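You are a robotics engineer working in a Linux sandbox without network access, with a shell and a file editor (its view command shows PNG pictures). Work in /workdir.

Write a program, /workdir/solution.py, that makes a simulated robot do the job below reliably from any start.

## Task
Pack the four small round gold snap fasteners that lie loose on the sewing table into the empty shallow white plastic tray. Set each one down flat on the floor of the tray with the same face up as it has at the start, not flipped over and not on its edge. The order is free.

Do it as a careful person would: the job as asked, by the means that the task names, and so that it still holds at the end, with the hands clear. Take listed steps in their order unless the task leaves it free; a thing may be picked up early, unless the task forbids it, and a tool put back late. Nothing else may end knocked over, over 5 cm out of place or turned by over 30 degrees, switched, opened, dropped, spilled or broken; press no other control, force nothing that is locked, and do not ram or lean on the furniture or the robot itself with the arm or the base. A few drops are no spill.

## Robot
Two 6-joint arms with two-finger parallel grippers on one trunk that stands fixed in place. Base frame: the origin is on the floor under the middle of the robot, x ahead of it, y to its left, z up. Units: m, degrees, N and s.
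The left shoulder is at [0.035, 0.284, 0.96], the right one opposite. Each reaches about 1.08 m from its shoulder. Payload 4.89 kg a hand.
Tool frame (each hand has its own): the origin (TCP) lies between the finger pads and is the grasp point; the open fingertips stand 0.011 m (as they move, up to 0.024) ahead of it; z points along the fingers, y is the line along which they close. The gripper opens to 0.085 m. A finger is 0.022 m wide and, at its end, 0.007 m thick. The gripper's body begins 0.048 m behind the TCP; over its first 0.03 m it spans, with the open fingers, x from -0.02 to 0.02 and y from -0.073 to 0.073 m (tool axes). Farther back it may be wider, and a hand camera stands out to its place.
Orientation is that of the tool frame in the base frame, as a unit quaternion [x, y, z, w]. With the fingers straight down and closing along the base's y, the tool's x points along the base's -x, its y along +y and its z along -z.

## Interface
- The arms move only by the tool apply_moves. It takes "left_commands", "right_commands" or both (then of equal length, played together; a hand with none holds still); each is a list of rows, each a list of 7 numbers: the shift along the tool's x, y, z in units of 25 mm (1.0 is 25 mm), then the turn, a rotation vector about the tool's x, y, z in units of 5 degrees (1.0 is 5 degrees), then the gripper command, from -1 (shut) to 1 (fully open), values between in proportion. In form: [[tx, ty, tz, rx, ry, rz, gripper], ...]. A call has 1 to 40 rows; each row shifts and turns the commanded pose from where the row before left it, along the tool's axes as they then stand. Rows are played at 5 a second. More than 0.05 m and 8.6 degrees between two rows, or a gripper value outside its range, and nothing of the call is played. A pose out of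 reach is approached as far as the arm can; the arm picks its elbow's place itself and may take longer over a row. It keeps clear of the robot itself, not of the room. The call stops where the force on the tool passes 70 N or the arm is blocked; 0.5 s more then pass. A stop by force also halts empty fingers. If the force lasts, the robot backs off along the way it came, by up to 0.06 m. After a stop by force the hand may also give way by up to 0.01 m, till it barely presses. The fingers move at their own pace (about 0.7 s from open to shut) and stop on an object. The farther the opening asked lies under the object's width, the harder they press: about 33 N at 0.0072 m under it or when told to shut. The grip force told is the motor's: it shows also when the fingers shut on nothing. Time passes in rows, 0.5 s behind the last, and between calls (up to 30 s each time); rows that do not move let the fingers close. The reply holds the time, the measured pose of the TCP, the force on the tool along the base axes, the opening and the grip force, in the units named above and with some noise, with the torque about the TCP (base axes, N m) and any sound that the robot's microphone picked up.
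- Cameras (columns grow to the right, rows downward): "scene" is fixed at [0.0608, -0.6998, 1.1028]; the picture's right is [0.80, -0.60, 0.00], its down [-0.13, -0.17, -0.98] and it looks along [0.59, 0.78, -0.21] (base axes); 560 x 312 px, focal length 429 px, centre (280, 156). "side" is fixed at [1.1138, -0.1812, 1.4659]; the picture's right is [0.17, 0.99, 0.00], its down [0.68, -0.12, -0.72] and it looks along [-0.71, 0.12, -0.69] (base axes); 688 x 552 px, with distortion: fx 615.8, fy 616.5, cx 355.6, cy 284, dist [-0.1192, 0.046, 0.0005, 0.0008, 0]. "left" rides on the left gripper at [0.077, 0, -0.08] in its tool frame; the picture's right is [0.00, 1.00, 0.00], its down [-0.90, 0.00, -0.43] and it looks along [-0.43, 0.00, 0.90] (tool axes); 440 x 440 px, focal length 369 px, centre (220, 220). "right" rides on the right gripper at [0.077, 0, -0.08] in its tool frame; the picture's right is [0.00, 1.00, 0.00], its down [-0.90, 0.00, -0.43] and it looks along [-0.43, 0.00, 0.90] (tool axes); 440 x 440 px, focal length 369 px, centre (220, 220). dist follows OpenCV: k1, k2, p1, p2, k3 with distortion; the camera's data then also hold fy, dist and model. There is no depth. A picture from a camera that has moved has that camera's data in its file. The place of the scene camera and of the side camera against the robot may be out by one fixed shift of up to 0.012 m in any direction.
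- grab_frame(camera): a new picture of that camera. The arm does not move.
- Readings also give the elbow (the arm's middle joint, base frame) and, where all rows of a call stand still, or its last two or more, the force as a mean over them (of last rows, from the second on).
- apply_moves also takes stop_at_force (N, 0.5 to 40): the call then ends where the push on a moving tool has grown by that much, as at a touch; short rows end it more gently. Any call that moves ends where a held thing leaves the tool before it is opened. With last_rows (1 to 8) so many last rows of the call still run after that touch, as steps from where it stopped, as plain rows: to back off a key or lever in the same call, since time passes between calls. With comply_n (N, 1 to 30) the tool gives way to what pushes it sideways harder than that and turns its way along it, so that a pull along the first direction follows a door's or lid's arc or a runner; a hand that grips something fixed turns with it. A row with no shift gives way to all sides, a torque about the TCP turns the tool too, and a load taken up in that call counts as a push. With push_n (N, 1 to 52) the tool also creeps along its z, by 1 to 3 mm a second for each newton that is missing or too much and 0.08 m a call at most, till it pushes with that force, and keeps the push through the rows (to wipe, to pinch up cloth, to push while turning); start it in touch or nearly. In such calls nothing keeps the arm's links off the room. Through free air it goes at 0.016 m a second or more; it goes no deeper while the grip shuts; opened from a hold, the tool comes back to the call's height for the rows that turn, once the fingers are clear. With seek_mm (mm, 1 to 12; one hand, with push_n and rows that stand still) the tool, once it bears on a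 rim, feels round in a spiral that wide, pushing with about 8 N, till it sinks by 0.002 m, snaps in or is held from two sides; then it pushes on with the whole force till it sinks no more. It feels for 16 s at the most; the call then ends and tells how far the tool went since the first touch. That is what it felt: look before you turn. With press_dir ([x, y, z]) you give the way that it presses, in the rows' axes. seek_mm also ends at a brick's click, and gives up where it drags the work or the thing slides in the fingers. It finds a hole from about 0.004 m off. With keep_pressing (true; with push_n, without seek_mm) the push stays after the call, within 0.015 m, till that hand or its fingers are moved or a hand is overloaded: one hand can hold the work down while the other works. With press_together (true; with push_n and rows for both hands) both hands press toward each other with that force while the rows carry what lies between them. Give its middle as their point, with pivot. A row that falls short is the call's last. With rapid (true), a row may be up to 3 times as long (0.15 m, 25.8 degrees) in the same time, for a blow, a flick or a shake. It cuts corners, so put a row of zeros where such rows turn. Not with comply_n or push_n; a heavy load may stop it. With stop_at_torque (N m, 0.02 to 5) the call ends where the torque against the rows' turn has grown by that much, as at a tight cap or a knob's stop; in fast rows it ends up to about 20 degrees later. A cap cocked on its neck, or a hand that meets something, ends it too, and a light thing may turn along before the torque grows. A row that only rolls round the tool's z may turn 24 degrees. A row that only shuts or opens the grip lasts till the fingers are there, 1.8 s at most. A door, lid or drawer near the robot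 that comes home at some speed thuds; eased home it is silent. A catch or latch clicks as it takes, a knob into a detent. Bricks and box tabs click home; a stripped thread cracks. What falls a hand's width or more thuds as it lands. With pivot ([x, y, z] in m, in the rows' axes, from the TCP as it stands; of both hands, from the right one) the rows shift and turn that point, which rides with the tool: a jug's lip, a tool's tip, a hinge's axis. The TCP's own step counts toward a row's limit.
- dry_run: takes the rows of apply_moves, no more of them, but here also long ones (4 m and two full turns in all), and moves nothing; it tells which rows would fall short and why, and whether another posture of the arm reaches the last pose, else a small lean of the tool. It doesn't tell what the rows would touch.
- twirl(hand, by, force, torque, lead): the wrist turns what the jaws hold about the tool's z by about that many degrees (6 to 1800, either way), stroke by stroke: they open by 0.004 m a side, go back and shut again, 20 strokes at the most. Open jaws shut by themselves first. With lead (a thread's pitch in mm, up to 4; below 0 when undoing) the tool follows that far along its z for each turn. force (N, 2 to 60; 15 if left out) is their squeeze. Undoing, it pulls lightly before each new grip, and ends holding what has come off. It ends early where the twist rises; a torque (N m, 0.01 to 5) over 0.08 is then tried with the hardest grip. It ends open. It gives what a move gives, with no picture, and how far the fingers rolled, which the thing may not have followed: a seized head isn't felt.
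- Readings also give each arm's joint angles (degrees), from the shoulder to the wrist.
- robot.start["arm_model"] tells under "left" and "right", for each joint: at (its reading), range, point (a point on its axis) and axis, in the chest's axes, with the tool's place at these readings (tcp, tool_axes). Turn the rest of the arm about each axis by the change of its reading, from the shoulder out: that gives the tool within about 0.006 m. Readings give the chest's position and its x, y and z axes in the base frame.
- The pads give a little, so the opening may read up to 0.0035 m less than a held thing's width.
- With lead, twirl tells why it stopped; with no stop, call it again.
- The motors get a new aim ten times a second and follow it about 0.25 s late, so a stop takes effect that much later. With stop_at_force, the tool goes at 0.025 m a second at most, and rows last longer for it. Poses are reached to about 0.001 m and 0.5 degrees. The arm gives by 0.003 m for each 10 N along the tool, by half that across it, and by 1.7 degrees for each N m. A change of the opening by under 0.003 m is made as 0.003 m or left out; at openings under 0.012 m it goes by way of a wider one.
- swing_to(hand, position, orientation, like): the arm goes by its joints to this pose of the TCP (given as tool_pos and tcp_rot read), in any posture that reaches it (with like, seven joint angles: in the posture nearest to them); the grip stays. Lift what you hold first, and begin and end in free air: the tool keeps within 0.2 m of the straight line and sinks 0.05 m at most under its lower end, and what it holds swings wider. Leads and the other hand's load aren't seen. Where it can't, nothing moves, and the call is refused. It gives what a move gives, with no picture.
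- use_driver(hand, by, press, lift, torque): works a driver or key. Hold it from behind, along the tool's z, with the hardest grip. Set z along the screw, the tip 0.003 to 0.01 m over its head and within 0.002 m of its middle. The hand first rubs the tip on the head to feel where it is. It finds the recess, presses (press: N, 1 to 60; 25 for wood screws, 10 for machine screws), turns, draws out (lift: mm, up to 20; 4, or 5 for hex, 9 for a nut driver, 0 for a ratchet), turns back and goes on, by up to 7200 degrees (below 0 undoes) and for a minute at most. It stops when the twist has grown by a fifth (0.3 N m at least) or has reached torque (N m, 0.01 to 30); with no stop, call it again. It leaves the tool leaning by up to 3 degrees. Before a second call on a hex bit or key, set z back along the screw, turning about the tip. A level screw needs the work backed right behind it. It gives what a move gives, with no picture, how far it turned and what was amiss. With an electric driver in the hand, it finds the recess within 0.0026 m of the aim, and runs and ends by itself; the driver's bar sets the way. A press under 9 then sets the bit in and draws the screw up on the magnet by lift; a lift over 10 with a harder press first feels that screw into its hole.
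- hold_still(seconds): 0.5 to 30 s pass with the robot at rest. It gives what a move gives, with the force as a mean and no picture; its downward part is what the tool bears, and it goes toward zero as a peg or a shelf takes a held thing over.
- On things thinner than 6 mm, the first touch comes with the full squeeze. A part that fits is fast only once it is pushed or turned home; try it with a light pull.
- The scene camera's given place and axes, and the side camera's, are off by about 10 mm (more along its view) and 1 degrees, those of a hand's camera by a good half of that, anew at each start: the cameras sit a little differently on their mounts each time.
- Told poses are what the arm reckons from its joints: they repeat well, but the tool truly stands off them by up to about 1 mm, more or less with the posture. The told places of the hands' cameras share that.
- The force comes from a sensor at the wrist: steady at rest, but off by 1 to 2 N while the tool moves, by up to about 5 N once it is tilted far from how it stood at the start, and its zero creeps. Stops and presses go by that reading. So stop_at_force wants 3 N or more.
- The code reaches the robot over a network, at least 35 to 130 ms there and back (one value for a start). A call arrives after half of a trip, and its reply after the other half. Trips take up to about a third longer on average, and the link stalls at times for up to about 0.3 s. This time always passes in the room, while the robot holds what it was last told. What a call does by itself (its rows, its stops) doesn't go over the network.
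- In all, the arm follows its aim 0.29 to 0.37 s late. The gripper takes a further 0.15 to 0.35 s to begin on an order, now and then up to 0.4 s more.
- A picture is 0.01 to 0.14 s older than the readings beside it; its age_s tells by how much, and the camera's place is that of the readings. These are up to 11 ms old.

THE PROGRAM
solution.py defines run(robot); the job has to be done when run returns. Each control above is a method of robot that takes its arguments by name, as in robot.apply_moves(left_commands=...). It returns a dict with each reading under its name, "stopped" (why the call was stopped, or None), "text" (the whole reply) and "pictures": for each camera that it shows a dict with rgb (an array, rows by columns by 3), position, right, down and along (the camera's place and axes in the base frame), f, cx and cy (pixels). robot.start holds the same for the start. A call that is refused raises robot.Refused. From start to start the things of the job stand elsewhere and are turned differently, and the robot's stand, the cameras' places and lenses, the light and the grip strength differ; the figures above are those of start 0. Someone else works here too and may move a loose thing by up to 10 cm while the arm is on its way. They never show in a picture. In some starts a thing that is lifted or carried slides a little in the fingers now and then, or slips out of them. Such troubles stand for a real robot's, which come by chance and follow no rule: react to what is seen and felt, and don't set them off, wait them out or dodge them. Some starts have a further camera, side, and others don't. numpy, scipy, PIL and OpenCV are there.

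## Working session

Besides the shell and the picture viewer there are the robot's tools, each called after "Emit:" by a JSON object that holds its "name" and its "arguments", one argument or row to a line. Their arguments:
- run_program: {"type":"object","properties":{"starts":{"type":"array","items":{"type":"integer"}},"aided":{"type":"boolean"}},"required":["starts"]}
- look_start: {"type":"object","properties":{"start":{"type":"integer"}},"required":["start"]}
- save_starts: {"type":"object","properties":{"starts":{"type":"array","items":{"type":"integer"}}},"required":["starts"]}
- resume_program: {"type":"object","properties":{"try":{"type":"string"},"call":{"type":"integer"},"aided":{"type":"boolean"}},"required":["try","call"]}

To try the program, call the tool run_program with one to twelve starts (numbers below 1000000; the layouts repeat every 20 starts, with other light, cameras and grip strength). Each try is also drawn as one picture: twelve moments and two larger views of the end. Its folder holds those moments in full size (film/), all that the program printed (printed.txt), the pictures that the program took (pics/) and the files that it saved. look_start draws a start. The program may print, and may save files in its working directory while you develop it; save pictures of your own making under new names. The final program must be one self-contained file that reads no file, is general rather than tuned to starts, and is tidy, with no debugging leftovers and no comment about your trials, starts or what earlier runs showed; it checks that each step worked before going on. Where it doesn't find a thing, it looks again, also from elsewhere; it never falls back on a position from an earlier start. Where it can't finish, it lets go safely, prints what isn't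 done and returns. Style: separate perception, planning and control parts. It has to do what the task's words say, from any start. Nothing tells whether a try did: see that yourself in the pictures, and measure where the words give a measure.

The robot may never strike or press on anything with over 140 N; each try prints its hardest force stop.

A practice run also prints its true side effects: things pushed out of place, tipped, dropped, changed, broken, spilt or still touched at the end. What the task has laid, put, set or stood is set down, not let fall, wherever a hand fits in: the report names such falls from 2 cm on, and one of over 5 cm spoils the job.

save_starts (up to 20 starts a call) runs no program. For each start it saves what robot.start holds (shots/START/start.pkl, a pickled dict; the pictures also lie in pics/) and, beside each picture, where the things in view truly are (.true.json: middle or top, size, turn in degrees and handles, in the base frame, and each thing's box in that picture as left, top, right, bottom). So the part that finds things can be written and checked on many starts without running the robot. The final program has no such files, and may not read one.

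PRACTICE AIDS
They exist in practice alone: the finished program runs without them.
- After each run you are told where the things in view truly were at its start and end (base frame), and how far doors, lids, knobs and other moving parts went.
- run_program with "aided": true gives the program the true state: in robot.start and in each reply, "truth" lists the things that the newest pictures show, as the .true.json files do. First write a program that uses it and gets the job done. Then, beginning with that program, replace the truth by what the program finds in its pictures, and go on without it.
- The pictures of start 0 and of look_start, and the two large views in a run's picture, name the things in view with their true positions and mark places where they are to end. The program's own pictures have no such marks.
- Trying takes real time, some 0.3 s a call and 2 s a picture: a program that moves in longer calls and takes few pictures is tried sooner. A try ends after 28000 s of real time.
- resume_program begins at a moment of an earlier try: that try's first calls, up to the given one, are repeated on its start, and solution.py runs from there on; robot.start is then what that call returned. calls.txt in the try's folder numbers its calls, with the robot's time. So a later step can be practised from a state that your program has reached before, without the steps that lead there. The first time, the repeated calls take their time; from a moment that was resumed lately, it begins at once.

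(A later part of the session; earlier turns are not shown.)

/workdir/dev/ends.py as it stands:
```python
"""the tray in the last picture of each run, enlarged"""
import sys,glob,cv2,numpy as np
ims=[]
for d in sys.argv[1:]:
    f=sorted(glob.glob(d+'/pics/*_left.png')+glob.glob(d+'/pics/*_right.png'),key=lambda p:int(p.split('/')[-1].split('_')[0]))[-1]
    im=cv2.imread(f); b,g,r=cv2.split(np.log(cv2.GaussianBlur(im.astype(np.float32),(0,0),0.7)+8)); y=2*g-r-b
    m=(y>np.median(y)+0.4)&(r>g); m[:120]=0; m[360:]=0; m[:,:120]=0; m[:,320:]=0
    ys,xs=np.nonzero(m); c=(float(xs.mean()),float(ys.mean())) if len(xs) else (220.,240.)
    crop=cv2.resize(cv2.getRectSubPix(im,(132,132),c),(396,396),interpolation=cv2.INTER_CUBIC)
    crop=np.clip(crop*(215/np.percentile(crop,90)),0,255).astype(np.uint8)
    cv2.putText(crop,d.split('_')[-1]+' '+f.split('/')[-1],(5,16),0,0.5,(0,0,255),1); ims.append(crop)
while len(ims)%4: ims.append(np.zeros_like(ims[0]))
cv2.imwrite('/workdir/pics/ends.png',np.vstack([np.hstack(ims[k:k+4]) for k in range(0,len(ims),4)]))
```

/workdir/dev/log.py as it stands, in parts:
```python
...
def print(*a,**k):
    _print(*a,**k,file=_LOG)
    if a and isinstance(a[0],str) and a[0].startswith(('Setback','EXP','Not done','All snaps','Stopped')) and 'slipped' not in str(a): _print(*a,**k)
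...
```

View /workdir/pics/ends.png

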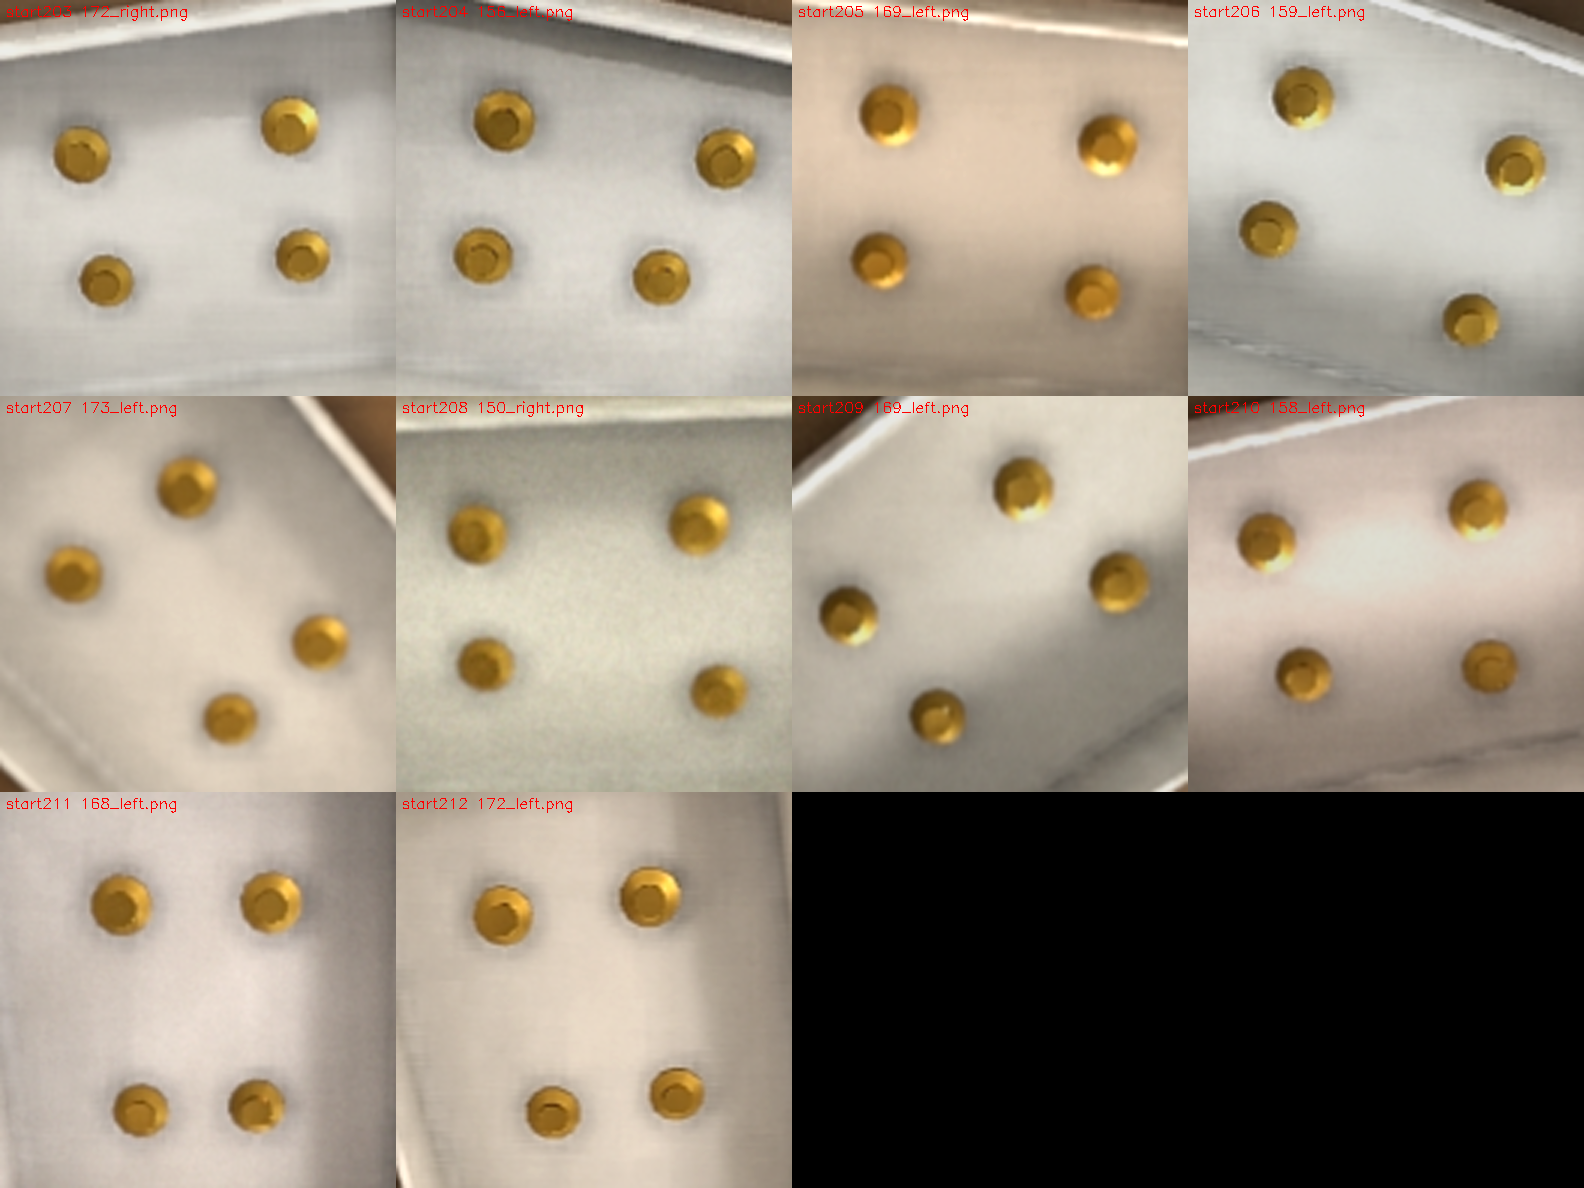

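Emit:
{"name": "run_program", "arguments": {
  "starts": [313,314,315,316,317,318,319,320,321,322]
}}

```text
start 313: the program ran to its end; ended at 235 s after 127 calls; force stops 0; side effects: none; picture: runs/022_start313/film.png
truly, at the start (base frame, m): snap fastener middle [0.616, -0.259, 0.802], turned 12.0 degrees; pod tray top [0.625, -0.027, 0.804], turned -140.0 degrees; snap fastener middle [0.729, -0.278, 0.802], turned -110.0 degrees; snap fastener middle [0.62, 0.2, 0.802], turned 105.0 degrees; snap fastener middle [0.616, 0.238, 0.802], turned -26.0 degrees; gift bow middle [0.828, -0.419, 0.811], turned 90.0 degrees; little wreath middle [0.869, -0.289, 0.811], turned 90.0 degrees; pod tray middle [0.625, -0.027, 0.817], turned -140.0 degrees; pincushion middle [0.832, 0.251, 0.831], turned 90.0 degrees; leather tab middle [0.841, 0.151, 0.801], turned 180.0 degrees; snap press lever middle [0.903, 0.0, 1.08], turned to -0.0 degrees (shut 0.0, open 40.0); quilted coaster middle [0.847, 0.401, 0.802], turned 90.0 degrees; calico remnant middle [0.905, -0.549, 0.801], its own corners [[1.035, -0.654, 0.801], [1.04, -0.454, 0.801], [0.782, -0.448, 0.801], [0.777, -0.648, 0.801]], 100% lying open; sewing machine power switch middle [0.924, 0.3, 0.838], slid to 0.0 (shut 0.0, open 0.018); snap press ram middle [0.92, 0.0, 0.938], slid to -0.0 (shut 0.0, open 0.06)
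truly, at the end (base frame, m): snap fastener middle [0.636, 0.003, 0.806], turned -27.0 degrees; pod tray top [0.625, -0.027, 0.804], turned -140.0 degrees; snap fastener middle [0.653, -0.024, 0.806], turned -149.0 degrees; snap fastener middle [0.592, -0.032, 0.806], turned 72.0 degrees; snap fastener middle [0.615, -0.06, 0.806], turned -13.0 degrees
truly, parts that move: snap press lever turns from 0 (shut) to 40 (open) degrees: -0 at the start, -0 to -0 on the way, -0 at the end; sewing machine power switch slides from 0 (shut) to 18 (open) mm: 0 at the start, 0 to 0 on the way, 0 at the end; snap press ram slides from 0 (shut) to 60 (open) mm: -0 at the start, -0 to -0 on the way, -0 at the end
All snaps lie in the tray.

start 314: the program ran to its end; ended at 237 s after 125 calls; force stops 0; side effects: none; picture: runs/022_start314/film.png
truly, at the start (base frame, m): snap fastener middle [0.706, -0.318, 0.802], turned -96.0 degrees; pod tray top [0.625, 0.043, 0.804], turned 88.0 degrees; snap fastener middle [0.595, -0.12, 0.802], turned 84.0 degrees; snap fastener middle [0.722, 0.236, 0.802], turned 132.0 degrees; snap fastener middle [0.712, 0.45, 0.802], turned 50.0 degrees; pod tray middle [0.625, 0.043, 0.817], turned 88.0 degrees; pincushion middle [0.825, 0.245, 0.831], turned 89.0 degrees; snap press lever middle [0.892, -0.007, 1.08], turned to -0.0 degrees (shut 0.0, open 40.0); little wreath middle [0.851, -0.296, 0.811], turned 89.0 degrees; gift bow middle [0.808, -0.425, 0.811], turned 89.0 degrees; quilted coaster middle [0.844, 0.394, 0.802], turned 89.0 degrees; leather tab middle [0.833, 0.145, 0.801], turned 179.0 degrees; sewing machine stitch length dial middle [0.951, 0.272, 1.015], turned to 60.0 degrees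 (shut 0.0, open 120.0); snap press ram middle [0.909, -0.007, 0.938], slid to -0.0 (shut 0.0, open 0.06)
truly, at the end (base frame, m): snap fastener middle [0.645, 0.072, 0.806], turned -95.0 degrees; pod tray top [0.625, 0.043, 0.804], turned 88.0 degrees; snap fastener middle [0.607, 0.07, 0.806], turned 84.0 degrees; snap fastener middle [0.604, 0.017, 0.806], turned 133.0 degrees; snap fastener middle [0.639, 0.016, 0.806], turned 51.0 degrees
truly, parts that move: snap press lever turns from 0 (shut) to 40 (open) degrees: -0 at the start, -0 to -0 on the way, -0 at the end; sewing machine stitch length dial turns from 0 (shut) to 120 (open) degrees: 60 at the start, 60 to 60 on the way, 60 at the end; snap press ram slides from 0 (shut) to 60 (open) mm: -0 at the start, -0 to -0 on the way, -0 at the end; glue gun stand switch slides from 0 (shut) to 18 (open) mm: 0 at the start, 0 to 0 on the way, 0 at the end; glue gun trigger slides from 0 (shut) to 12 (open) mm: -0 at the start, -0 to -0 on the way, -0 at the end; sewing machine power switch slides from 0 (shut) to 18 (open) mm: 0 at the start, 0 to 0 on the way, 0 at the end; sewing machine hand wheel turns from 0 (shut) to 360 (open) degrees: -0 at the start, -0 to -0 on the way, -0 at the end; sewing machine bobbin slide plate slides from 0 (shut) to 40 (open) mm: 0 at the start, 0 to 0 on the way, 0 at the end
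All snaps lie in the tray.

start 315: the program ran to its end; ended at 235 s after 126 calls; force stops 0; side effects: none; picture: runs/022_start315/film.png
truly, at the start (base frame, m): snap fastener middle [0.696, -0.234, 0.802], turned 113.0 degrees; pod tray top [0.607, 0.032, 0.804], turned -70.0 degrees; snap fastener middle [0.676, -0.171, 0.802], turned 105.0 degrees; snap fastener middle [0.665, 0.313, 0.802], turned -73.0 degrees; snap fastener middle [0.673, 0.169, 0.802], turned -3.0 degrees; little wreath middle [0.825, -0.281, 0.811], turned 92.0 degrees; snap press lever middle [0.847, 0.01, 1.08], turned to -0.0 degrees (shut 0.0, open 40.0); gift bow middle [0.79, -0.412, 0.811], turned 92.0 degrees; snap press ram middle [0.864, 0.011, 0.938], slid to -0.0 (shut 0.0, open 0.06); sewing machine stitch length dial middle [0.889, 0.292, 1.015], turned to 60.0 degrees (shut 0.0, open 120.0); pod tray middle [0.607, 0.032, 0.817], turned -70.0 degrees; pincushion middle [0.765, 0.258, 0.831], turned 92.0 degrees; glue gun stand switch middle [0.982, -0.19, 0.833], slid to 0.0 (shut 0.0, open 0.018); sewing machine run button middle [0.894, 0.292, 0.91], slid to -0.0 (shut 0.0, open 0.004); quilted coaster middle [0.774, 0.408, 0.802], turned 92.0 degrees; sewing machine power switch middle [0.855, 0.311, 0.838], slid to 0.0 (shut 0.0, open 0.018)
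truly, at the end (base frame, m): snap fastener middle [0.607, 0.061, 0.806], turned 120.0 degrees; pod tray top [0.607, 0.032, 0.804], turned -70.0 degrees; snap fastener middle [0.631, 0.012, 0.806], turned 117.0 degrees; snap fastener middle [0.597, -0.001, 0.806], turned -62.0 degrees; snap fastener middle [0.579, 0.051, 0.806], turned 22.0 degrees; quilted coaster middle [0.769, 0.548, 0.802], turned 92.0 degrees; quilted coaster middle [0.774, 0.408, 0.802], turned 92.0 degrees; gift bow middle [0.79, -0.412, 0.811], turned 92.0 degrees
truly, parts that move: snap press lever turns from 0 (shut) to 40 (open) degrees: -0 at the start, -0 to -0 on the way, -0 at the end; snap press ram slides from 0 (shut) to 60 (open) mm: -0 at the start, -0 to -0 on the way, -0 at the end; sewing machine stitch length dial turns from 0 (shut) to 120 (open) degrees: 60 at the start, 60 to 60 on the way, 60 at the end; glue gun stand switch slides from 0 (shut) to 18 (open) mm: 0 at the start, 0 to 0 on the way, 0 at the end; sewing machine run button slides from 0 (shut) to 4 (open) mm: -0 at the start, -0 to -0 on the way, -0 at the end; sewing machine power switch slides from 0 (shut) to 18 (open) mm: 0 at the start, 0 to 0 on the way, 0 at the end; sewing machine hand wheel turns from 0 (shut) to 360 (open) degrees: -0 at the start, -0 to -0 on the way, -0 at the end
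All snaps lie in the tray.

start 316: the program ran to its end; ended at 298 s after 163 calls; force stops 0; side effects: none; picture: runs/022_start316/film.png
truly, at the start (base frame, m): snap fastener middle [0.477, -0.444, 0.802], turned 64.0 degrees; pod tray top [0.673, -0.195, 0.804], turned 85.0 degrees; snap fastener middle [0.454, -0.183, 0.802], turned -122.0 degrees; snap fastener middle [0.515, 0.201, 0.802], turned 38.0 degrees; snap fastener middle [0.624, 0.256, 0.802], turned 8.0 degrees; pincushion middle [0.788, 0.117, 0.831], turned 85.0 degrees; sewing machine stitch length dial middle [0.915, 0.137, 1.015], turned to 60.0 degrees (shut 0.0, open 120.0); quilted coaster middle [0.815, 0.266, 0.802], turned 85.0 degrees; sewing machine run button middle [0.92, 0.137, 0.91], slid to -0.0 (shut 0.0, open 0.004); sewing machine power switch middle [0.884, 0.16, 0.838], slid to 0.0 (shut 0.0, open 0.018); leather tab middle [0.79, 0.017, 0.801], turned 175.0 degrees; pod tray middle [0.673, -0.195, 0.817], turned 85.0 degrees; sewing machine hand wheel middle [0.975, 0.069, 1.015], turned to -0.0 degrees (shut 0.0, open 360.0); sewing machine middle [0.991, 0.272, 0.943], turned -95.0 degrees; quilted coaster middle [0.826, 0.405, 0.802], turned 85.0 degrees; snap press lever middle [0.84, -0.138, 1.08], turned to -0.0 degrees (shut 0.0, open 40.0)
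truly, at the end (base frame, m): snap fastener middle [0.688, -0.224, 0.806], turned 67.0 degrees; pod tray top [0.673, -0.195, 0.804], turned 85.0 degrees; snap fastener middle [0.656, -0.167, 0.806], turned -124.0 degrees; snap fastener middle [0.692, -0.17, 0.806], turned 24.0 degrees; snap fastener middle [0.649, -0.221, 0.806], turned 5.0 degrees; gift bow middle [0.734, -0.55, 0.811], turned 85.0 degrees; little wreath middle [0.784, -0.424, 0.811], turned 85.0 degrees
truly, parts that move: sewing machine stitch length dial turns from 0 (shut) to 120 (open) degrees: 60 at the start, 60 to 60 on the way, 60 at the end; sewing machine run button slides from 0 (shut) to 4 (open) mm: -0 at the start, -0 to -0 on the way, -0 at the end; sewing machine power switch slides from 0 (shut) to 18 (open) mm: 0 at the start, 0 to 0 on the way, 0 at the end; sewing machine hand wheel turns from 0 (shut) to 360 (open) degrees: -0 at the start, -0 to -0 on the way, -0 at the end; snap press lever turns from 0 (shut) to 40 (open) degrees: -0 at the start, -0 to -0 on the way, -0 at the end; snap press ram slides from 0 (shut) to 60 (open) mm: -0 at the start, -0 to -0 on the way, -0 at the end; glue gun trigger slides from 0 (shut) to 12 (open) mm: -0 at the start, -0 to -0 on the way, -0 at the end
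Setback: a snap slipped out of the fingers
All snaps lie in the tray.

start 317: the program ran to its end; ended at 237 s after 138 calls; force stops 0; side effects: none; picture: runs/022_start317/film.png
truly, at the start (base frame, m): snap fastener middle [0.504, -0.125, 0.802], turned -38.0 degrees; pod tray top [0.612, -0.03, 0.804], turned -13.0 degrees; snap fastener middle [0.718, -0.148, 0.802], turned -124.0 degrees; snap fastener middle [0.657, 0.264, 0.802], turned -56.0 degrees; snap fastener middle [0.725, -0.06, 0.802], turned 74.0 degrees; snap press lever middle [0.879, -0.14, 1.08], turned to -0.0 degrees (shut 0.0, open 40.0); snap press ram middle [0.896, -0.142, 0.938], slid to -0.0 (shut 0.0, open 0.06); pod tray middle [0.612, -0.03, 0.817], turned -13.0 degrees; little wreath middle [0.815, -0.424, 0.811], turned 84.0 degrees; gift bow middle [0.761, -0.549, 0.811], turned 84.0 degrees; pincushion middle [0.833, 0.117, 0.831], turned 84.0 degrees; leather tab middle [0.832, 0.016, 0.801], turned 174.0 degrees; glue gun stand switch middle [0.983, -0.357, 0.833], slid to 0.0 (shut 0.0, open 0.018); sewing machine stitch length dial middle [0.961, 0.133, 1.015], turned to 60.0 degrees (shut 0.0, open 120.0)
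truly, at the end (base frame, m): snap fastener middle [0.643, -0.018, 0.806], turned 28.0 degrees; pod tray top [0.612, -0.03, 0.804], turned -13.0 degrees; snap fastener middle [0.632, -0.054, 0.806], turned -59.0 degrees; snap fastener middle [0.58, -0.042, 0.806], turned 3.0 degrees; snap fastener middle [0.59, -0.006, 0.806], turned 126.0 degrees; gift bow middle [0.761, -0.549, 0.811], turned 84.0 degrees
truly, parts that move: snap press lever turns from 0 (shut) to 40 (open) degrees: -0 at the start, -0 to -0 on the way, -0 at the end; snap press ram slides from 0 (shut) to 60 (open) mm: -0 at the start, -0 to -0 on the way, -0 at the end; glue gun stand switch slides from 0 (shut) to 18 (open) mm: 0 at the start, 0 to 0 on the way, 0 at the end; sewing machine stitch length dial turns from 0 (shut) to 120 (open) degrees: 60 at the start, 60 to 60 on the way, 60 at the end; sewing machine power switch slides from 0 (shut) to 18 (open) mm: 0 at the start, 0 to 0 on the way, 0 at the end; sewing machine run button slides from 0 (shut) to 4 (open) mm: -0 at the start, -0 to -0 on the way, -0 at the end; sewing machine hand wheel turns from 0 (shut) to 360 (open) degrees: -0 at the start, -0 to -0 on the way, -0 at the end
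Setback: a snap isn't where it was
Setback: a snap isn't where it was
All snaps lie in the tray.

start 318: the program ran to its end; ended at 266 s after 141 calls; force stops 0; side effects: none; picture: runs/022_start318/film.png
truly, at the start (base frame, m): snap fastener middle [0.7, -0.357, 0.802], turned 24.0 degrees; pod tray top [0.609, 0.172, 0.804], turned -98.0 degrees; snap fastener middle [0.699, -0.047, 0.802], turned 82.0 degrees; snap fastener middle [0.715, -0.005, 0.802], turned 37.0 degrees; snap fastener middle [0.703, 0.113, 0.802], turned 79.0 degrees; pod tray middle [0.609, 0.172, 0.817], turned -98.0 degrees; pincushion middle [0.809, 0.225, 0.831], turned 89.0 degrees; sewing machine stitch length dial middle [0.935, 0.252, 1.015], turned to 60.0 degrees (shut 0.0, open 120.0); quilted coaster middle [0.827, 0.374, 0.802], turned 89.0 degrees; sewing machine power switch middle [0.902, 0.273, 0.838], slid to 0.0 (shut 0.0, open 0.018); sewing machine run button middle [0.94, 0.252, 0.91], slid to -0.0 (shut 0.0, open 0.004); leather tab middle [0.817, 0.125, 0.801], turned 179.0 degrees; quilted coaster middle [0.83, 0.514, 0.802], turned 89.0 degrees; little wreath middle [0.838, -0.316, 0.811], turned 89.0 degrees; snap press lever middle [0.877, -0.027, 1.08], turned to -0.0 degrees (shut 0.0, open 40.0); sewing machine hand wheel middle [0.998, 0.188, 1.015], turned to -0.0 degrees (shut 0.0, open 360.0)
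truly, at the end (base frame, m): snap fastener middle [0.634, 0.195, 0.806], turned 22.0 degrees; pod tray top [0.609, 0.172, 0.804], turned -98.0 degrees; snap fastener middle [0.627, 0.143, 0.806], turned 0.0 degrees; snap fastener middle [0.593, 0.201, 0.806], turned 25.0 degrees; snap fastener middle [0.585, 0.147, 0.806], turned 79.0 degrees; gift bow middle [0.795, -0.445, 0.811], turned 89.0 degrees
truly, parts that move: sewing machine stitch length dial turns from 0 (shut) to 120 (open) degrees: 60 at the start, 60 to 60 on the way, 60 at the end; sewing machine power switch slides from 0 (shut) to 18 (open) mm: 0 at the start, 0 to 0 on the way, 0 at the end; sewing machine run button slides from 0 (shut) to 4 (open) mm: -0 at the start, -0 to -0 on the way, -0 at the end; snap press lever turns from 0 (shut) to 40 (open) degrees: -0 at the start, -0 to -0 on the way, -0 at the end; sewing machine hand wheel turns from 0 (shut) to 360 (open) degrees: -0 at the start, -0 to -0 on the way, -0 at the end; snap press ram slides from 0 (shut) to 60 (open) mm: -0 at the start, -0 to -0 on the way, -0 at the end
Setback: a snap slipped out of the fingers
All snaps lie in the tray.

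start 319: the program ran to its end; ended at 242 s after 127 calls; force stops 0; side effects: none; picture: runs/022_start319/film.png
truly, at the start (base frame, m): snap fastener middle [0.632, -0.116, 0.802], turned 140.0 degrees; pod tray top [0.621, 0.009, 0.804], turned 29.0 degrees; snap fastener middle [0.692, -0.332, 0.802], turned -1.0 degrees; snap fastener middle [0.631, 0.237, 0.802], turned 119.0 degrees; snap fastener middle [0.539, 0.205, 0.802], turned -6.0 degrees; snap press lever middle [0.858, -0.059, 1.08], turned to -0.0 degrees (shut 0.0, open 40.0); snap press ram middle [0.875, -0.059, 0.938], slid to -0.0 (shut 0.0, open 0.06); little wreath middle [0.815, -0.347, 0.811], turned 88.0 degrees; pod tray middle [0.621, 0.009, 0.817], turned 29.0 degrees; gift bow middle [0.771, -0.476, 0.811], turned 88.0 degrees; glue gun stand switch middle [0.978, -0.268, 0.833], slid to 0.0 (shut 0.0, open 0.018); pincushion middle [0.793, 0.194, 0.831], turned 88.0 degrees; leather tab middle [0.8, 0.093, 0.801], turned 178.0 degrees; sewing machine stitch length dial middle [0.92, 0.219, 1.015], turned to 60.0 degrees (shut 0.0, open 120.0); quilted coaster middle [0.814, 0.343, 0.802], turned 88.0 degrees; glue gun middle [1.054, -0.323, 0.887], turned -92.0 degrees
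truly, at the end (base frame, m): snap fastener middle [0.653, 0.007, 0.806], turned 96.0 degrees; pod tray top [0.621, 0.009, 0.804], turned 29.0 degrees; snap fastener middle [0.636, 0.041, 0.806], turned -65.0 degrees; snap fastener middle [0.588, 0.011, 0.806], turned 64.0 degrees; snap fastener middle [0.606, -0.02, 0.806], turned -50.0 degrees; gift bow middle [0.771, -0.476, 0.811], turned 88.0 degrees
truly, parts that move: snap press lever turns from 0 (shut) to 40 (open) degrees: -0 at the start, -0 to -0 on the way, -0 at the end; snap press ram slides from 0 (shut) to 60 (open) mm: -0 at the start, -0 to -0 on the way, -0 at the end; glue gun stand switch slides from 0 (shut) to 18 (open) mm: 0 at the start, 0 to 0 on the way, 0 at the end; sewing machine stitch length dial turns from 0 (shut) to 120 (open) degrees: 60 at the start, 60 to 60 on the way, 60 at the end; sewing machine power switch slides from 0 (shut) to 18 (open) mm: 0 at the start, 0 to 0 on the way, 0 at the end; sewing machine run button slides from 0 (shut) to 4 (open) mm: -0 at the start, -0 to -0 on the way, -0 at the end; sewing machine hand wheel turns from 0 (shut) to 360 (open) degrees: -0 at the start, -0 to -0 on the way, -0 at the end
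All snaps lie in the tray.

start 320: the program ran to its end; ended at 228 s after 121 calls; force stops 0; side effects: none; picture: runs/022_start320/film.png
truly, at the start (base frame, m): snap fastener middle [0.569, -0.06, 0.802], turned 83.0 degrees; pod tray top [0.649, -0.21, 0.804], turned 131.0 degrees; snap fastener middle [0.591, -0.343, 0.802], turned 0.0 degrees; snap fastener middle [0.683, 0.109, 0.802], turned 3.0 degrees; snap fastener middle [0.552, 0.161, 0.802], turned 24.0 degrees; pod tray middle [0.649, -0.21, 0.817], turned 131.0 degrees; pincushion middle [0.862, 0.156, 0.831], turned 88.0 degrees; gift bow middle [0.84, -0.513, 0.811], turned 88.0 degrees; leather tab middle [0.869, 0.056, 0.801], turned 178.0 degrees; little wreath middle [0.884, -0.385, 0.811], turned 88.0 degrees; snap press lever middle [0.927, -0.096, 1.08], turned to -0.0 degrees (shut 0.0, open 40.0); quilted coaster middle [0.882, 0.306, 0.802], turned 88.0 degrees; sewing machine power switch middle [0.956, 0.203, 0.838], slid to 0.0 (shut 0.0, open 0.018); snap press ram middle [0.944, -0.097, 0.938], slid to -0.0 (shut 0.0, open 0.06)
truly, at the end (base frame, m): snap fastener middle [0.653, -0.243, 0.806], turned 110.0 degrees; pod tray top [0.649, -0.21, 0.804], turned 131.0 degrees; snap fastener middle [0.617, -0.202, 0.806], turned 26.0 degrees; snap fastener middle [0.643, -0.179, 0.806], turned 61.0 degrees; snap fastener middle [0.677, -0.214, 0.806], turned 51.0 degrees
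truly, parts that move: snap press lever turns from 0 (shut) to 40 (open) degrees: -0 at the start, -0 to -0 on the way, -0 at the end; sewing machine power switch slides from 0 (shut) to 18 (open) mm: 0 at the start, 0 to 0 on the way, 0 at the end; snap press ram slides from 0 (shut) to 60 (open) mm: -0 at the start, -0 to -0 on the way, -0 at the end; glue gun stand switch slides from 0 (shut) to 18 (open) mm: 0 at the start, 0 to 0 on the way, 0 at the end
All snaps lie in the tray.

start 321: the program ran to its end; ended at 258 s after 140 calls; force stops 0; side effects: none; picture: runs/022_start321/film.png
truly, at the start (base frame, m): snap fastener middle [0.717, -0.337, 0.802], turned 141.0 degrees; pod tray top [0.685, -0.011, 0.804], turned 73.0 degrees; snap fastener middle [0.684, -0.404, 0.802], turned -28.0 degrees; snap fastener middle [0.65, 0.128, 0.802], turned -32.0 degrees; snap fastener middle [0.743, 0.349, 0.802], turned 31.0 degrees; pincushion middle [0.847, 0.203, 0.831], turned 87.0 degrees; sewing machine stitch length dial middle [0.974, 0.227, 1.015], turned to 60.0 degrees (shut 0.0, open 120.0); gift bow middle [0.813, -0.466, 0.811], turned 87.0 degrees; leather tab middle [0.852, 0.103, 0.801], turned 177.0 degrees; little wreath middle [0.859, -0.338, 0.811], turned 87.0 degrees; pod tray middle [0.685, -0.011, 0.817], turned 73.0 degrees; sewing machine run button middle [0.979, 0.227, 0.91], slid to -0.0 (shut 0.0, open 0.004); quilted coaster middle [0.87, 0.352, 0.802], turned 87.0 degrees; sewing machine power switch middle [0.942, 0.248, 0.838], slid to 0.0 (shut 0.0, open 0.018); snap press lever middle [0.907, -0.05, 1.08], turned to -0.0 degrees (shut 0.0, open 40.0); sewing machine hand wheel middle [1.035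, 0.161, 1.015], turned to -0.0 degrees (shut 0.0, open 360.0)
truly, at the end (base frame, m): snap fastener middle [0.674, 0.02, 0.806], turned 142.0 degrees; pod tray top [0.685, -0.011, 0.804], turned 73.0 degrees; snap fastener middle [0.71, 0.013, 0.806], turned -32.0 degrees; snap fastener middle [0.658, -0.03, 0.806], turned -37.0 degrees; snap fastener middle [0.693, -0.04, 0.806], turned 31.0 degrees; gift bow middle [0.813, -0.466, 0.811], turned 87.0 degrees
truly, parts that move: sewing machine stitch length dial turns from 0 (shut) to 120 (open) degrees: 60 at the start, 60 to 60 on the way, 60 at the end; sewing machine run button slides from 0 (shut) to 4 (open) mm: -0 at the start, -0 to -0 on the way, -0 at the end; sewing machine power switch slides from 0 (shut) to 18 (open) mm: 0 at the start, 0 to 0 on the way, 0 at the end; snap press lever turns from 0 (shut) to 40 (open) degrees: -0 at the start, -0 to -0 on the way, -0 at the end; sewing machine hand wheel turns from 0 (shut) to 360 (open) degrees: -0 at the start, -0 to -0 on the way, -0 at the end; snap press ram slides from 0 (shut) to 60 (open) mm: -0 at the start, -0 to -0 on the way, -0 at the end; glue gun stand switch slides from 0 (shut) to 18 (open) mm: 0 at the start, 0 to 0 on the way, 0 at the end; sewing machine bobbin slide plate slides from 0 (shut) to 40 (open) mm: 0 at the start, 0 to 0 on the way, 0 at the end
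Setback: the fingers didn't shut on the snap
All snaps lie in the tray.

start 322: the program ran to its end; ended at 282 s after 152 calls; force stops 0; side effects: none; picture: runs/022_start322/film.png
truly, at the start (base frame, m): snap fastener middle [0.514, -0.092, 0.802], turned 25.0 degrees; pod tray top [0.509, 0.021, 0.804], turned -87.0 degrees; snap fastener middle [0.648, -0.222, 0.802], turned -110.0 degrees; snap fastener middle [0.575, 0.452, 0.802], turned 50.0 degrees; snap fastener middle [0.611, 0.225, 0.802], turned 65.0 degrees; sewing machine stitch length dial middle [0.863, 0.367, 1.015], turned to 60.0 degrees (shut 0.0, open 120.0); pincushion middle [0.742, 0.325, 0.831], turned 96.0 degrees; sewing machine run button middle [0.868, 0.368, 0.91], slid to -0.0 (shut 0.0, open 0.004); sewing machine power switch middle [0.828, 0.384, 0.838], slid to 0.0 (shut 0.0, open 0.018); leather tab middle [0.761, 0.227, 0.801], turned -174.0 degrees; quilted coaster middle [0.742, 0.476, 0.802], turned 96.0 degrees; sewing machine hand wheel middle [0.934, 0.311, 1.015], turned to -0.0 degrees (shut 0.0, open 360.0); thread spool middle [0.918, 0.473, 1.096], turned 96.0 degrees; snap press lever middle [0.839, 0.083, 1.08], turned to -0.0 degrees (shut 0.0, open 40.0); sewing machine middle [0.914, 0.513, 0.943], turned -84.0 degrees; little wreath middle [0.834, -0.208, 0.811], turned 96.0 degrees
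truly, at the end (base frame, m): snap fastener middle [0.522, 0.052, 0.806], turned 116.0 degrees; pod tray top [0.509, 0.021, 0.804], turned -87.0 degrees; snap fastener middle [0.486, 0.047, 0.806], turned -83.0 degrees; snap fastener middle [0.526, -0.007, 0.806], turned 47.0 degrees; snap fastener middle [0.49, -0.007, 0.806], turned 66.0 degrees; quilted coaster middle [0.742, 0.476, 0.802], turned 96.0 degrees; quilted coaster middle [0.728, 0.615, 0.802], turned 96.0 degrees; sewing machine stitch length dial middle [0.863, 0.367, 1.015], turned to 60.0 degrees (shut 0.0, open 120.0); thimble middle [0.683, 0.711, 0.811], turned 96.0 degrees; thread spool middle [0.918, 0.473, 1.096], turned 96.0 degrees; pincushion middle [0.742, 0.325, 0.831], turned 96.0 degrees
truly, parts that move: sewing machine stitch length dial turns from 0 (shut) to 120 (open) degrees: 60 at the start, 60 to 60 on the way, 60 at the end; sewing machine run button slides from 0 (shut) to 4 (open) mm: -0 at the start, -0 to -0 on the way, -0 at the end; sewing machine power switch slides from 0 (shut) to 18 (open) mm: 0 at the start, 0 to 0 on the way, 0 at the end; sewing machine hand wheel turns from 0 (shut) to 360 (open) degrees: -0 at the start, -0 to -0 on the way, -0 at the end; snap press lever turns from 0 (shut) to 40 (open) degrees: -0 at the start, -0 to -0 on the way, -0 at the end; snap press ram slides from 0 (shut) to 60 (open) mm: -0 at the start, -0 to -0 on the way, -0 at the end; glue gun stand switch slides from 0 (shut) to 18 (open) mm: 0 at the start, 0 to 0 on the way, 0 at the end; sewing machine bobbin slide plate slides from 0 (shut) to 40 (open) mm: 0 at the start, 0 to 0 on the way, 0 at the end
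Setback: the fingers didn't shut on the snap
Setback: a snap isn't where it was
Setback: a snap slipped out of the fingers
All snaps lie in the tray.
```

```bash
cd /workdir && cat > dev/trail.py <<'EOF'
"""where gold patches lie in each picture of an unaided run"""
import sys,glob,json,cv2,numpy as np
for d in sys.argv[1:]:
    print('==',d); known=[]
    fs=sorted(glob.glob(d+'/pics/*_left.png')+glob.glob(d+'/pics/*_right.png'),key=lambda p:int(p.split('/')[-1].split('_')[0]))
    for f in fs:
        c=json.load(open(f[:-3]+'json')); P=np.array(c['position']); A=np.array([c[k] for k in('right','down','along')])
        if P[2]>1.06: continue
        im=cv2.imread(f); b,g,r=cv2.split(np.log(cv2.GaussianBlur(im.astype(np.float32),(0,0),0.7)+8)); y=2*g-r-b
        n,_,st,ce=cv2.connectedComponentsWithStats(((y>np.median(y)+0.33)&(r>g)).astype(np.uint8)); out=[]
        for k in range(1,n):
            if st[k,4]>80:
                ray=np.array([(ce[k,0]-c['cx'])/c['f'],(ce[k,1]-c['cy'])/c['f'],1])@A; p=P+ray*(0.802-P[2])/ray[2]
                out.append('(%.3f,%.3f)'%(p[0],p[1]))
        print(f.split('/')[-1][:5],'z%.2f'%P[2],' '.join(out),end=' | ')
    print()
EOF
python3 dev/trail.py runs/021_start211 runs/021_start212 runs/021_start209
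```

```text
== runs/021_start211
021_r z1.06 (0.511,-0.296) | 023_r z0.98 (0.510,-0.295) | 026_r z0.98 (0.509,-0.294) | 029_r z0.98 (0.512,-0.295) | 041_r z1.03 (0.541,-0.368) | 043_r z1.04 (0.541,-0.368) (0.690,-0.230) | 046_r z0.95 (0.541,-0.368) | 056_r z0.95 (0.685,-0.024) | 063_r z0.95 (0.678,0.004) | 065_r z0.95 (0.678,0.004) | 068_r z0.95 (0.679,0.004) | 070_r z0.95 (0.680,0.006) | 075_r z1.03 (0.477,0.197) (0.537,0.251) | 077_r z0.95 (0.477,0.197) (0.534,0.256) | 086_r z0.95 (0.678,0.004) (0.631,-0.022) | 094_r z0.95 (0.623,0.007) (0.678,0.004) | 095_r z0.95 (0.623,0.007) (0.678,0.004) | 098_r z0.95 (0.625,0.007) (0.680,0.004) | 100_r z0.95 (0.626,0.008) | 105_r z1.03 (0.692,-0.229) | 107_r z0.95 (0.692,-0.228) | 117_r z0.95 (0.622,0.007) (0.677,0.005) (0.683,-0.056) | 124_r z0.95 (0.622,0.007) (0.677,0.005) (0.679,-0.026) | 126_r z0.95 (0.622,0.007) (0.677,0.005) (0.679,-0.026) | 128_r z0.95 (0.624,0.007) (0.679,0.004) (0.681,-0.027) | 130_r z0.95 (0.625,0.008) (0.682,-0.025) (0.679,0.004) | 136_l z1.03 (0.544,0.252) | 139_l z0.95 (0.545,0.251) | 141_l z0.95 (0.540,0.248) | 143_l z0.95 (0.544,0.257) | 153_l z0.95 (0.624,0.003) (0.682,0.001) (0.684,-0.032) (0.633,-0.067) | 159_l z0.95 (0.624,0.003) (0.682,0.001) (0.625,-0.036) (0.684,-0.032) | 161_l z0.95 (0.624,0.003) (0.682,0.001) (0.625,-0.035) (0.684,-0.032) | 164_l z0.95 (0.631,0.007) (0.632,-0.032) (0.689,0.007) (0.690,-0.030) | 166_l z0.95 (0.633,-0.024) (0.627,0.014) (0.690,0.012) | 
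== runs/021_start212
021_r z1.05 (0.633,-0.150) (0.696,-0.145) | 023_r z0.97 (0.634,-0.150) (0.698,-0.145) | 025_r z0.97 (0.634,-0.145) (0.698,-0.140) | 028_r z0.97 (0.638,-0.153) (0.702,-0.148) | 039_r z0.95 (0.711,-0.035) | 047_r z0.95 (0.701,-0.005) | 048_r z0.95 (0.701,-0.004) | 050_r z0.95 (0.702,-0.007) | 053_r z0.95 (0.704,-0.008) | 058_r z1.03 (0.635,-0.150) (0.703,-0.002) | 060_r z0.95 (0.637,-0.151) | 074_r z1.03 (0.573,-0.220) (0.703,-0.002) | 079_r z1.03 (0.575,-0.219) | 081_r z0.95 (0.577,-0.219) | 091_r z0.95 (0.701,-0.002) (0.717,-0.067) | 098_r z0.95 (0.701,-0.002) (0.706,-0.038) | 100_r z0.95 (0.701,-0.002) (0.706,-0.038) | 102_r z0.95 (0.701,-0.005) (0.707,-0.041) | 105_r z0.95 (0.710,-0.042) (0.709,-0.009) | 109_r z1.04 (0.529,-0.004) (0.706,-0.009) (0.711,-0.044) | 111_r z0.95 (0.531,-0.004) | 120_r z0.95 (0.705,-0.004) (0.659,-0.042) (0.710,-0.040) | 127_r z0.95 (0.647,-0.013) (0.705,-0.004) | 129_r z0.95 (0.647,-0.013) (0.705,-0.004) | 131_r z0.95 (0.648,-0.015) (0.705,-0.008) (0.710,-0.043) | 134_r z0.95 (0.651,-0.016) (0.714,-0.044) | 140_l z1.03 (0.611,0.309) | 142_l z0.95 (0.612,0.309) | 144_l z0.95 (0.612,0.313) | 147_l z0.95 (0.614,0.308) | 156_l z0.95 (0.648,-0.012) (0.701,-0.004) (0.706,-0.036) (0.665,-0.075) | 163_l z0.95 (0.649,-0.012) (0.701,-0.004) (0.653,-0.048) (0.706,-0.037) | 165_l z0.95 (0.648,-0.012) (0.701,-0.004) (0.653,-0.048) (0.706,-0.037) | 167_l z0.95 (0.649,-0.014) (0.653,-0.050) (0.700,-0.005) (0.706,-0.041) | 169_l z0.95 (0.655,-0.051) (0.703,-0.007) | 
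== runs/021_start209
023_r z0.98 (0.709,-0.224) | 026_r z0.98 (0.708,-0.222) | 029_r z0.98 (0.712,-0.223) | 040_r z0.95 (0.690,0.090) | 048_r z0.95 (0.664,0.079) | 050_r z0.95 (0.664,0.080) | 053_r z0.95 (0.662,0.078) | 056_r z0.95 (0.664,0.082) | 061_r z1.03 (0.562,-0.116) | 063_r z0.95 (0.551,-0.174) | 065_r z1.03 (0.545,-0.209) | 068_r z1.03 (0.544,-0.209) | 070_r z0.95 (0.545,-0.209) | 081_r z0.95 (0.663,0.081) (0.728,0.044) | 088_r z0.95 (0.663,0.082) (0.701,0.035) | 090_r z0.95 (0.663,0.082) (0.701,0.035) | 093_r z0.95 (0.660,0.081) (0.699,0.034) | 095_r z0.95 (0.701,0.037) (0.658,0.084) | 102_l z1.03 (0.702,0.329) | 104_l z0.95 (0.704,0.328) | 106_l z0.95 (0.705,0.332) | 109_l z0.95 (0.706,0.324) | 119_l z0.95 (0.659,0.085) (0.696,0.025) | 126_l z0.95 (0.668,0.013) (0.659,0.085) (0.699,0.037) | 128_l z0.95 (0.668,0.013) (0.659,0.085) (0.699,0.037) | 130_l z0.95 (0.659,0.088) (0.669,0.015) (0.699,0.039) | 133_l z0.95 (0.671,0.012) (0.695,0.036) (0.661,0.084) | 137_l z1.03 (0.483,0.220) (0.668,0.074) | 139_l z0.95 (0.483,0.220) | 142_l z0.95 (0.486,0.224) | 144_l z0.95 (0.486,0.216) | 153_l z0.95 (0.671,0.009) (0.664,0.067) (0.702,0.033) | 160_l z0.95 (0.636,0.056) (0.671,0.009) (0.662,0.082) | 162_l z0.95 (0.636,0.056) (0.671,0.009) (0.662,0.082) | 164_l z0.95 (0.637,0.059) (0.662,0.085) (0.671,0.012) (0.701,0.034) | 167_l z0.95 (0.673,0.008) (0.703,0.032) (0.639,0.054) (0.661,0.081) | 
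```

```bash
cd /workdir && python3 dev/ends.py runs/022_start3{13,14,15,16,17,18,19,20,21,22}; python3 dev/trail.py runs/022_start321 runs/022_start322 runs/022_start317; cmp solution.py runs/021_start203/solution.py && cmp solution.py runs/022_start322/solution.py && echo same file; cat runs/02[12]_*/printed.txt | sort | uniq -c
```

```text
== runs/022_start321
021_r z1.06 (0.686,-0.405) (0.720,-0.334) | 023_r z0.97 (0.687,-0.404) (0.721,-0.333) | 025_r z0.97 (0.719,-0.336) (0.684,-0.407) | 029_r z0.97 (0.686,-0.400) (0.721,-0.328) | 041_r z0.95 (0.761,0.002) | 043_r z0.95 (0.751,0.007) | 051_r z0.95 (0.715,0.012) | 052_r z0.95 (0.715,0.012) | 054_r z0.95 (0.711,0.007) | 057_r z0.95 (0.714,0.018) | 062_r z1.04 (0.720,-0.337) | 064_r z0.95 (0.721,-0.337) | 073_r z0.95 (0.716,0.020) | 081_r z0.95 (0.680,0.020) (0.719,0.012) | 083_r z0.95 (0.680,0.020) (0.720,0.012) | 085_r z0.95 (0.676,0.015) (0.714,0.011) | 088_r z0.95 (0.677,0.027) (0.717,0.019) (0.649,0.139) | 094_l z1.03 (0.745,0.349) | 096_l z0.95 (0.745,0.349) | 099_l z0.95 (0.744,0.347) | 101_l z0.95 (0.743,0.350) | 111_l z0.95 (0.678,0.021) (0.714,0.013) (0.728,-0.040) | 118_l z0.95 (0.678,0.021) (0.697,-0.040) (0.714,0.013) | 120_l z0.95 (0.678,0.021) (0.697,-0.040) (0.714,0.013) | 123_l z0.95 (0.676,0.018) (0.712,0.010) (0.695,-0.044) | 125_l z0.95 (0.694,-0.037) (0.672,0.025) (0.711,0.016) | 130_l z1.03 (0.652,0.129) (0.677,0.021) (0.713,0.012) | 132_l z0.95 (0.652,0.128) (0.677,0.018) | 143_l z1.04 (0.581,0.097) (0.677,0.020) (0.696,-0.041) (0.713,0.011) | 145_l z0.95 (0.581,0.097) | 155_l z0.95 (0.678,0.021) (0.693,-0.035) (0.714,0.013) | 161_l z0.95 (0.661,-0.030) (0.678,0.020) (0.697,-0.041) (0.714,0.015) | 163_l z0.95 (0.662,-0.030) (0.678,0.021) (0.697,-0.041) (0.714,0.015) | 166_l z0.95 (0.676,0.017) (0.712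,0.009) (0.659,-0.034) (0.696,-0.041) | 168_l z0.95 (0.659,-0.027) (0.695,-0.037) (0.677,0.024) (0.712,0.016) | 
== runs/022_start322
023_r z0.98 (0.645,-0.226) | 025_r z0.98 (0.643,-0.223) | 028_r z0.98 (0.649,-0.226) | 040_r z1.03 (0.657,-0.275) | 042_r z1.03 (0.657,-0.276) | 045_r z0.95 (0.656,-0.276) | 055_r z1.03 (0.522,-0.100) (0.637,-0.228) | 058_r z1.03 (0.513,-0.097) (0.635,-0.226) | 060_r z0.95 (0.510,-0.091) | 070_r z0.95 (0.548,0.048) | 077_r z0.95 (0.521,0.048) | 079_r z0.95 (0.520,0.048) | 082_r z0.95 (0.518,0.051) | 084_r z0.95 (0.524,0.049) | 091_l z1.03 (0.574,0.454) | 093_l z0.95 (0.576,0.453) | 095_l z0.95 (0.576,0.452) | 098_l z0.95 (0.575,0.454) | 108_l z0.95 (0.525,0.060) (0.564,-0.006) | 115_l z0.95 (0.525,0.060) (0.529,-0.006) | 117_l z0.95 (0.525,0.060) (0.529,-0.006) | 119_l z0.95 (0.523,0.056) (0.527,-0.009) | 122_l z0.95 (0.527,-0.003) | 126_l z1.03 (0.610,0.226) | 128_l z0.95 (0.612,0.225) | 137_l z0.95 (0.528,-0.007) (0.529,0.060) | 143_l z0.95 (0.493,-0.006) (0.528,0.060) (0.533,-0.006) | 146_l z0.95 (0.493,-0.006) (0.529,0.060) (0.533,-0.006) | 148_l z0.95 (0.527,0.056) (0.491,-0.009) (0.531,-0.007) | 150_l z0.95 (0.491,-0.004) (0.530,-0.005) (0.526,0.062) | 156_r z1.04 (0.638,-0.230) | 158_r z0.95 (0.635,-0.227) | 167_r z0.95 (0.489,-0.010) (0.513,0.043) (0.524,-0.009) | 174_r z0.95 (0.484,0.043) (0.489,-0.010) (0.520,0.048) (0.524,-0.010) | 176_r z0.95 (0.484,0.043) (0.488,-0.009) (0.520,0.048) (0.524,-0.009) | 178_r z0.95 (0.482,0.046) (0.517,0.052) (0.489,-0.005) (0.521,-0.006) | 181_r z0.95 (0.492,-0.009) (0.527,-0.008) (0.488,0.044) (0.524,0.045) | 
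== runs/022_start317
023_r z0.98 (0.507,-0.122) | 025_r z0.98 (0.508,-0.127) | 028_r z0.98 (0.503,-0.121) | 039_r z0.95 (0.727,-0.057) (0.656,0.021) | 047_r z0.95 (0.727,-0.057) (0.643,-0.012) | 049_r z0.95 (0.727,-0.057) (0.643,-0.012) | 052_r z0.95 (0.649,-0.015) | 054_r z0.95 (0.648,-0.021) | 059_r z1.03 (0.721,-0.145) (0.728,-0.054) | 061_r z0.95 (0.722,-0.208) (0.729,-0.053) | 067_r z1.04 (0.722,-0.240) | 072_r z1.03 (0.722,-0.239) | 074_r z0.95 (0.722,-0.239) | 085_r z0.95 (0.649,-0.017) (0.729,-0.055) | 092_r z0.95 (0.632,-0.048) (0.645,-0.009) (0.729,-0.056) | 094_r z0.95 (0.632,-0.048) (0.645,-0.009) (0.729,-0.056) | 097_r z0.95 (0.638,-0.052) (0.650,-0.013) | 099_r z0.95 (0.649,-0.019) (0.637,-0.059) (0.740,-0.064) | 104_r z1.03 (0.633,-0.052) (0.643,-0.013) (0.727,-0.057) | 106_r z0.95 (0.635,-0.052) (0.643,-0.012) (0.728,-0.057) | 116_r z0.95 (0.635,-0.052) (0.647,-0.013) (0.607,0.030) | 123_r z0.95 (0.635,-0.052) (0.590,0.001) (0.647,-0.012) | 124_r z0.95 (0.635,-0.052) (0.590,0.001) (0.647,-0.012) | 126_r z0.95 (0.596,-0.004) (0.640,-0.059) (0.653,-0.016) | 128_r z0.95 (0.595,-0.010) (0.640,-0.063) | 134_l z1.03 (0.658,0.269) | 137_l z0.95 (0.659,0.268) | 139_l z0.95 (0.662,0.264) | 141_l z0.95 (0.653,0.268) | 151_l z0.95 (0.633,-0.048) (0.592,-0.004) (0.645,-0.009) | 157_l z0.95 (0.577,-0.035) (0.633,-0.048) (0.588,0.003) | 159_l z0.95 (0.578,-0.035) (0.633,-0.048) (0.588,0.003) | 162_l z0.95 (0.584,-0.036) (0.594,0.002) (0.640,-0.050) (0.652,-0.012) | 164_l z0.95 (0.597,-0.004) (0.586,-0.042) (0.654,-0.016) | 
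same file
     20 All snaps lie in the tray.
      7 Setback: a snap isn't where it was
      6 Setback: a snap slipped out of the fingers
      4 Setback: the fingers didn't shut on the snap
```

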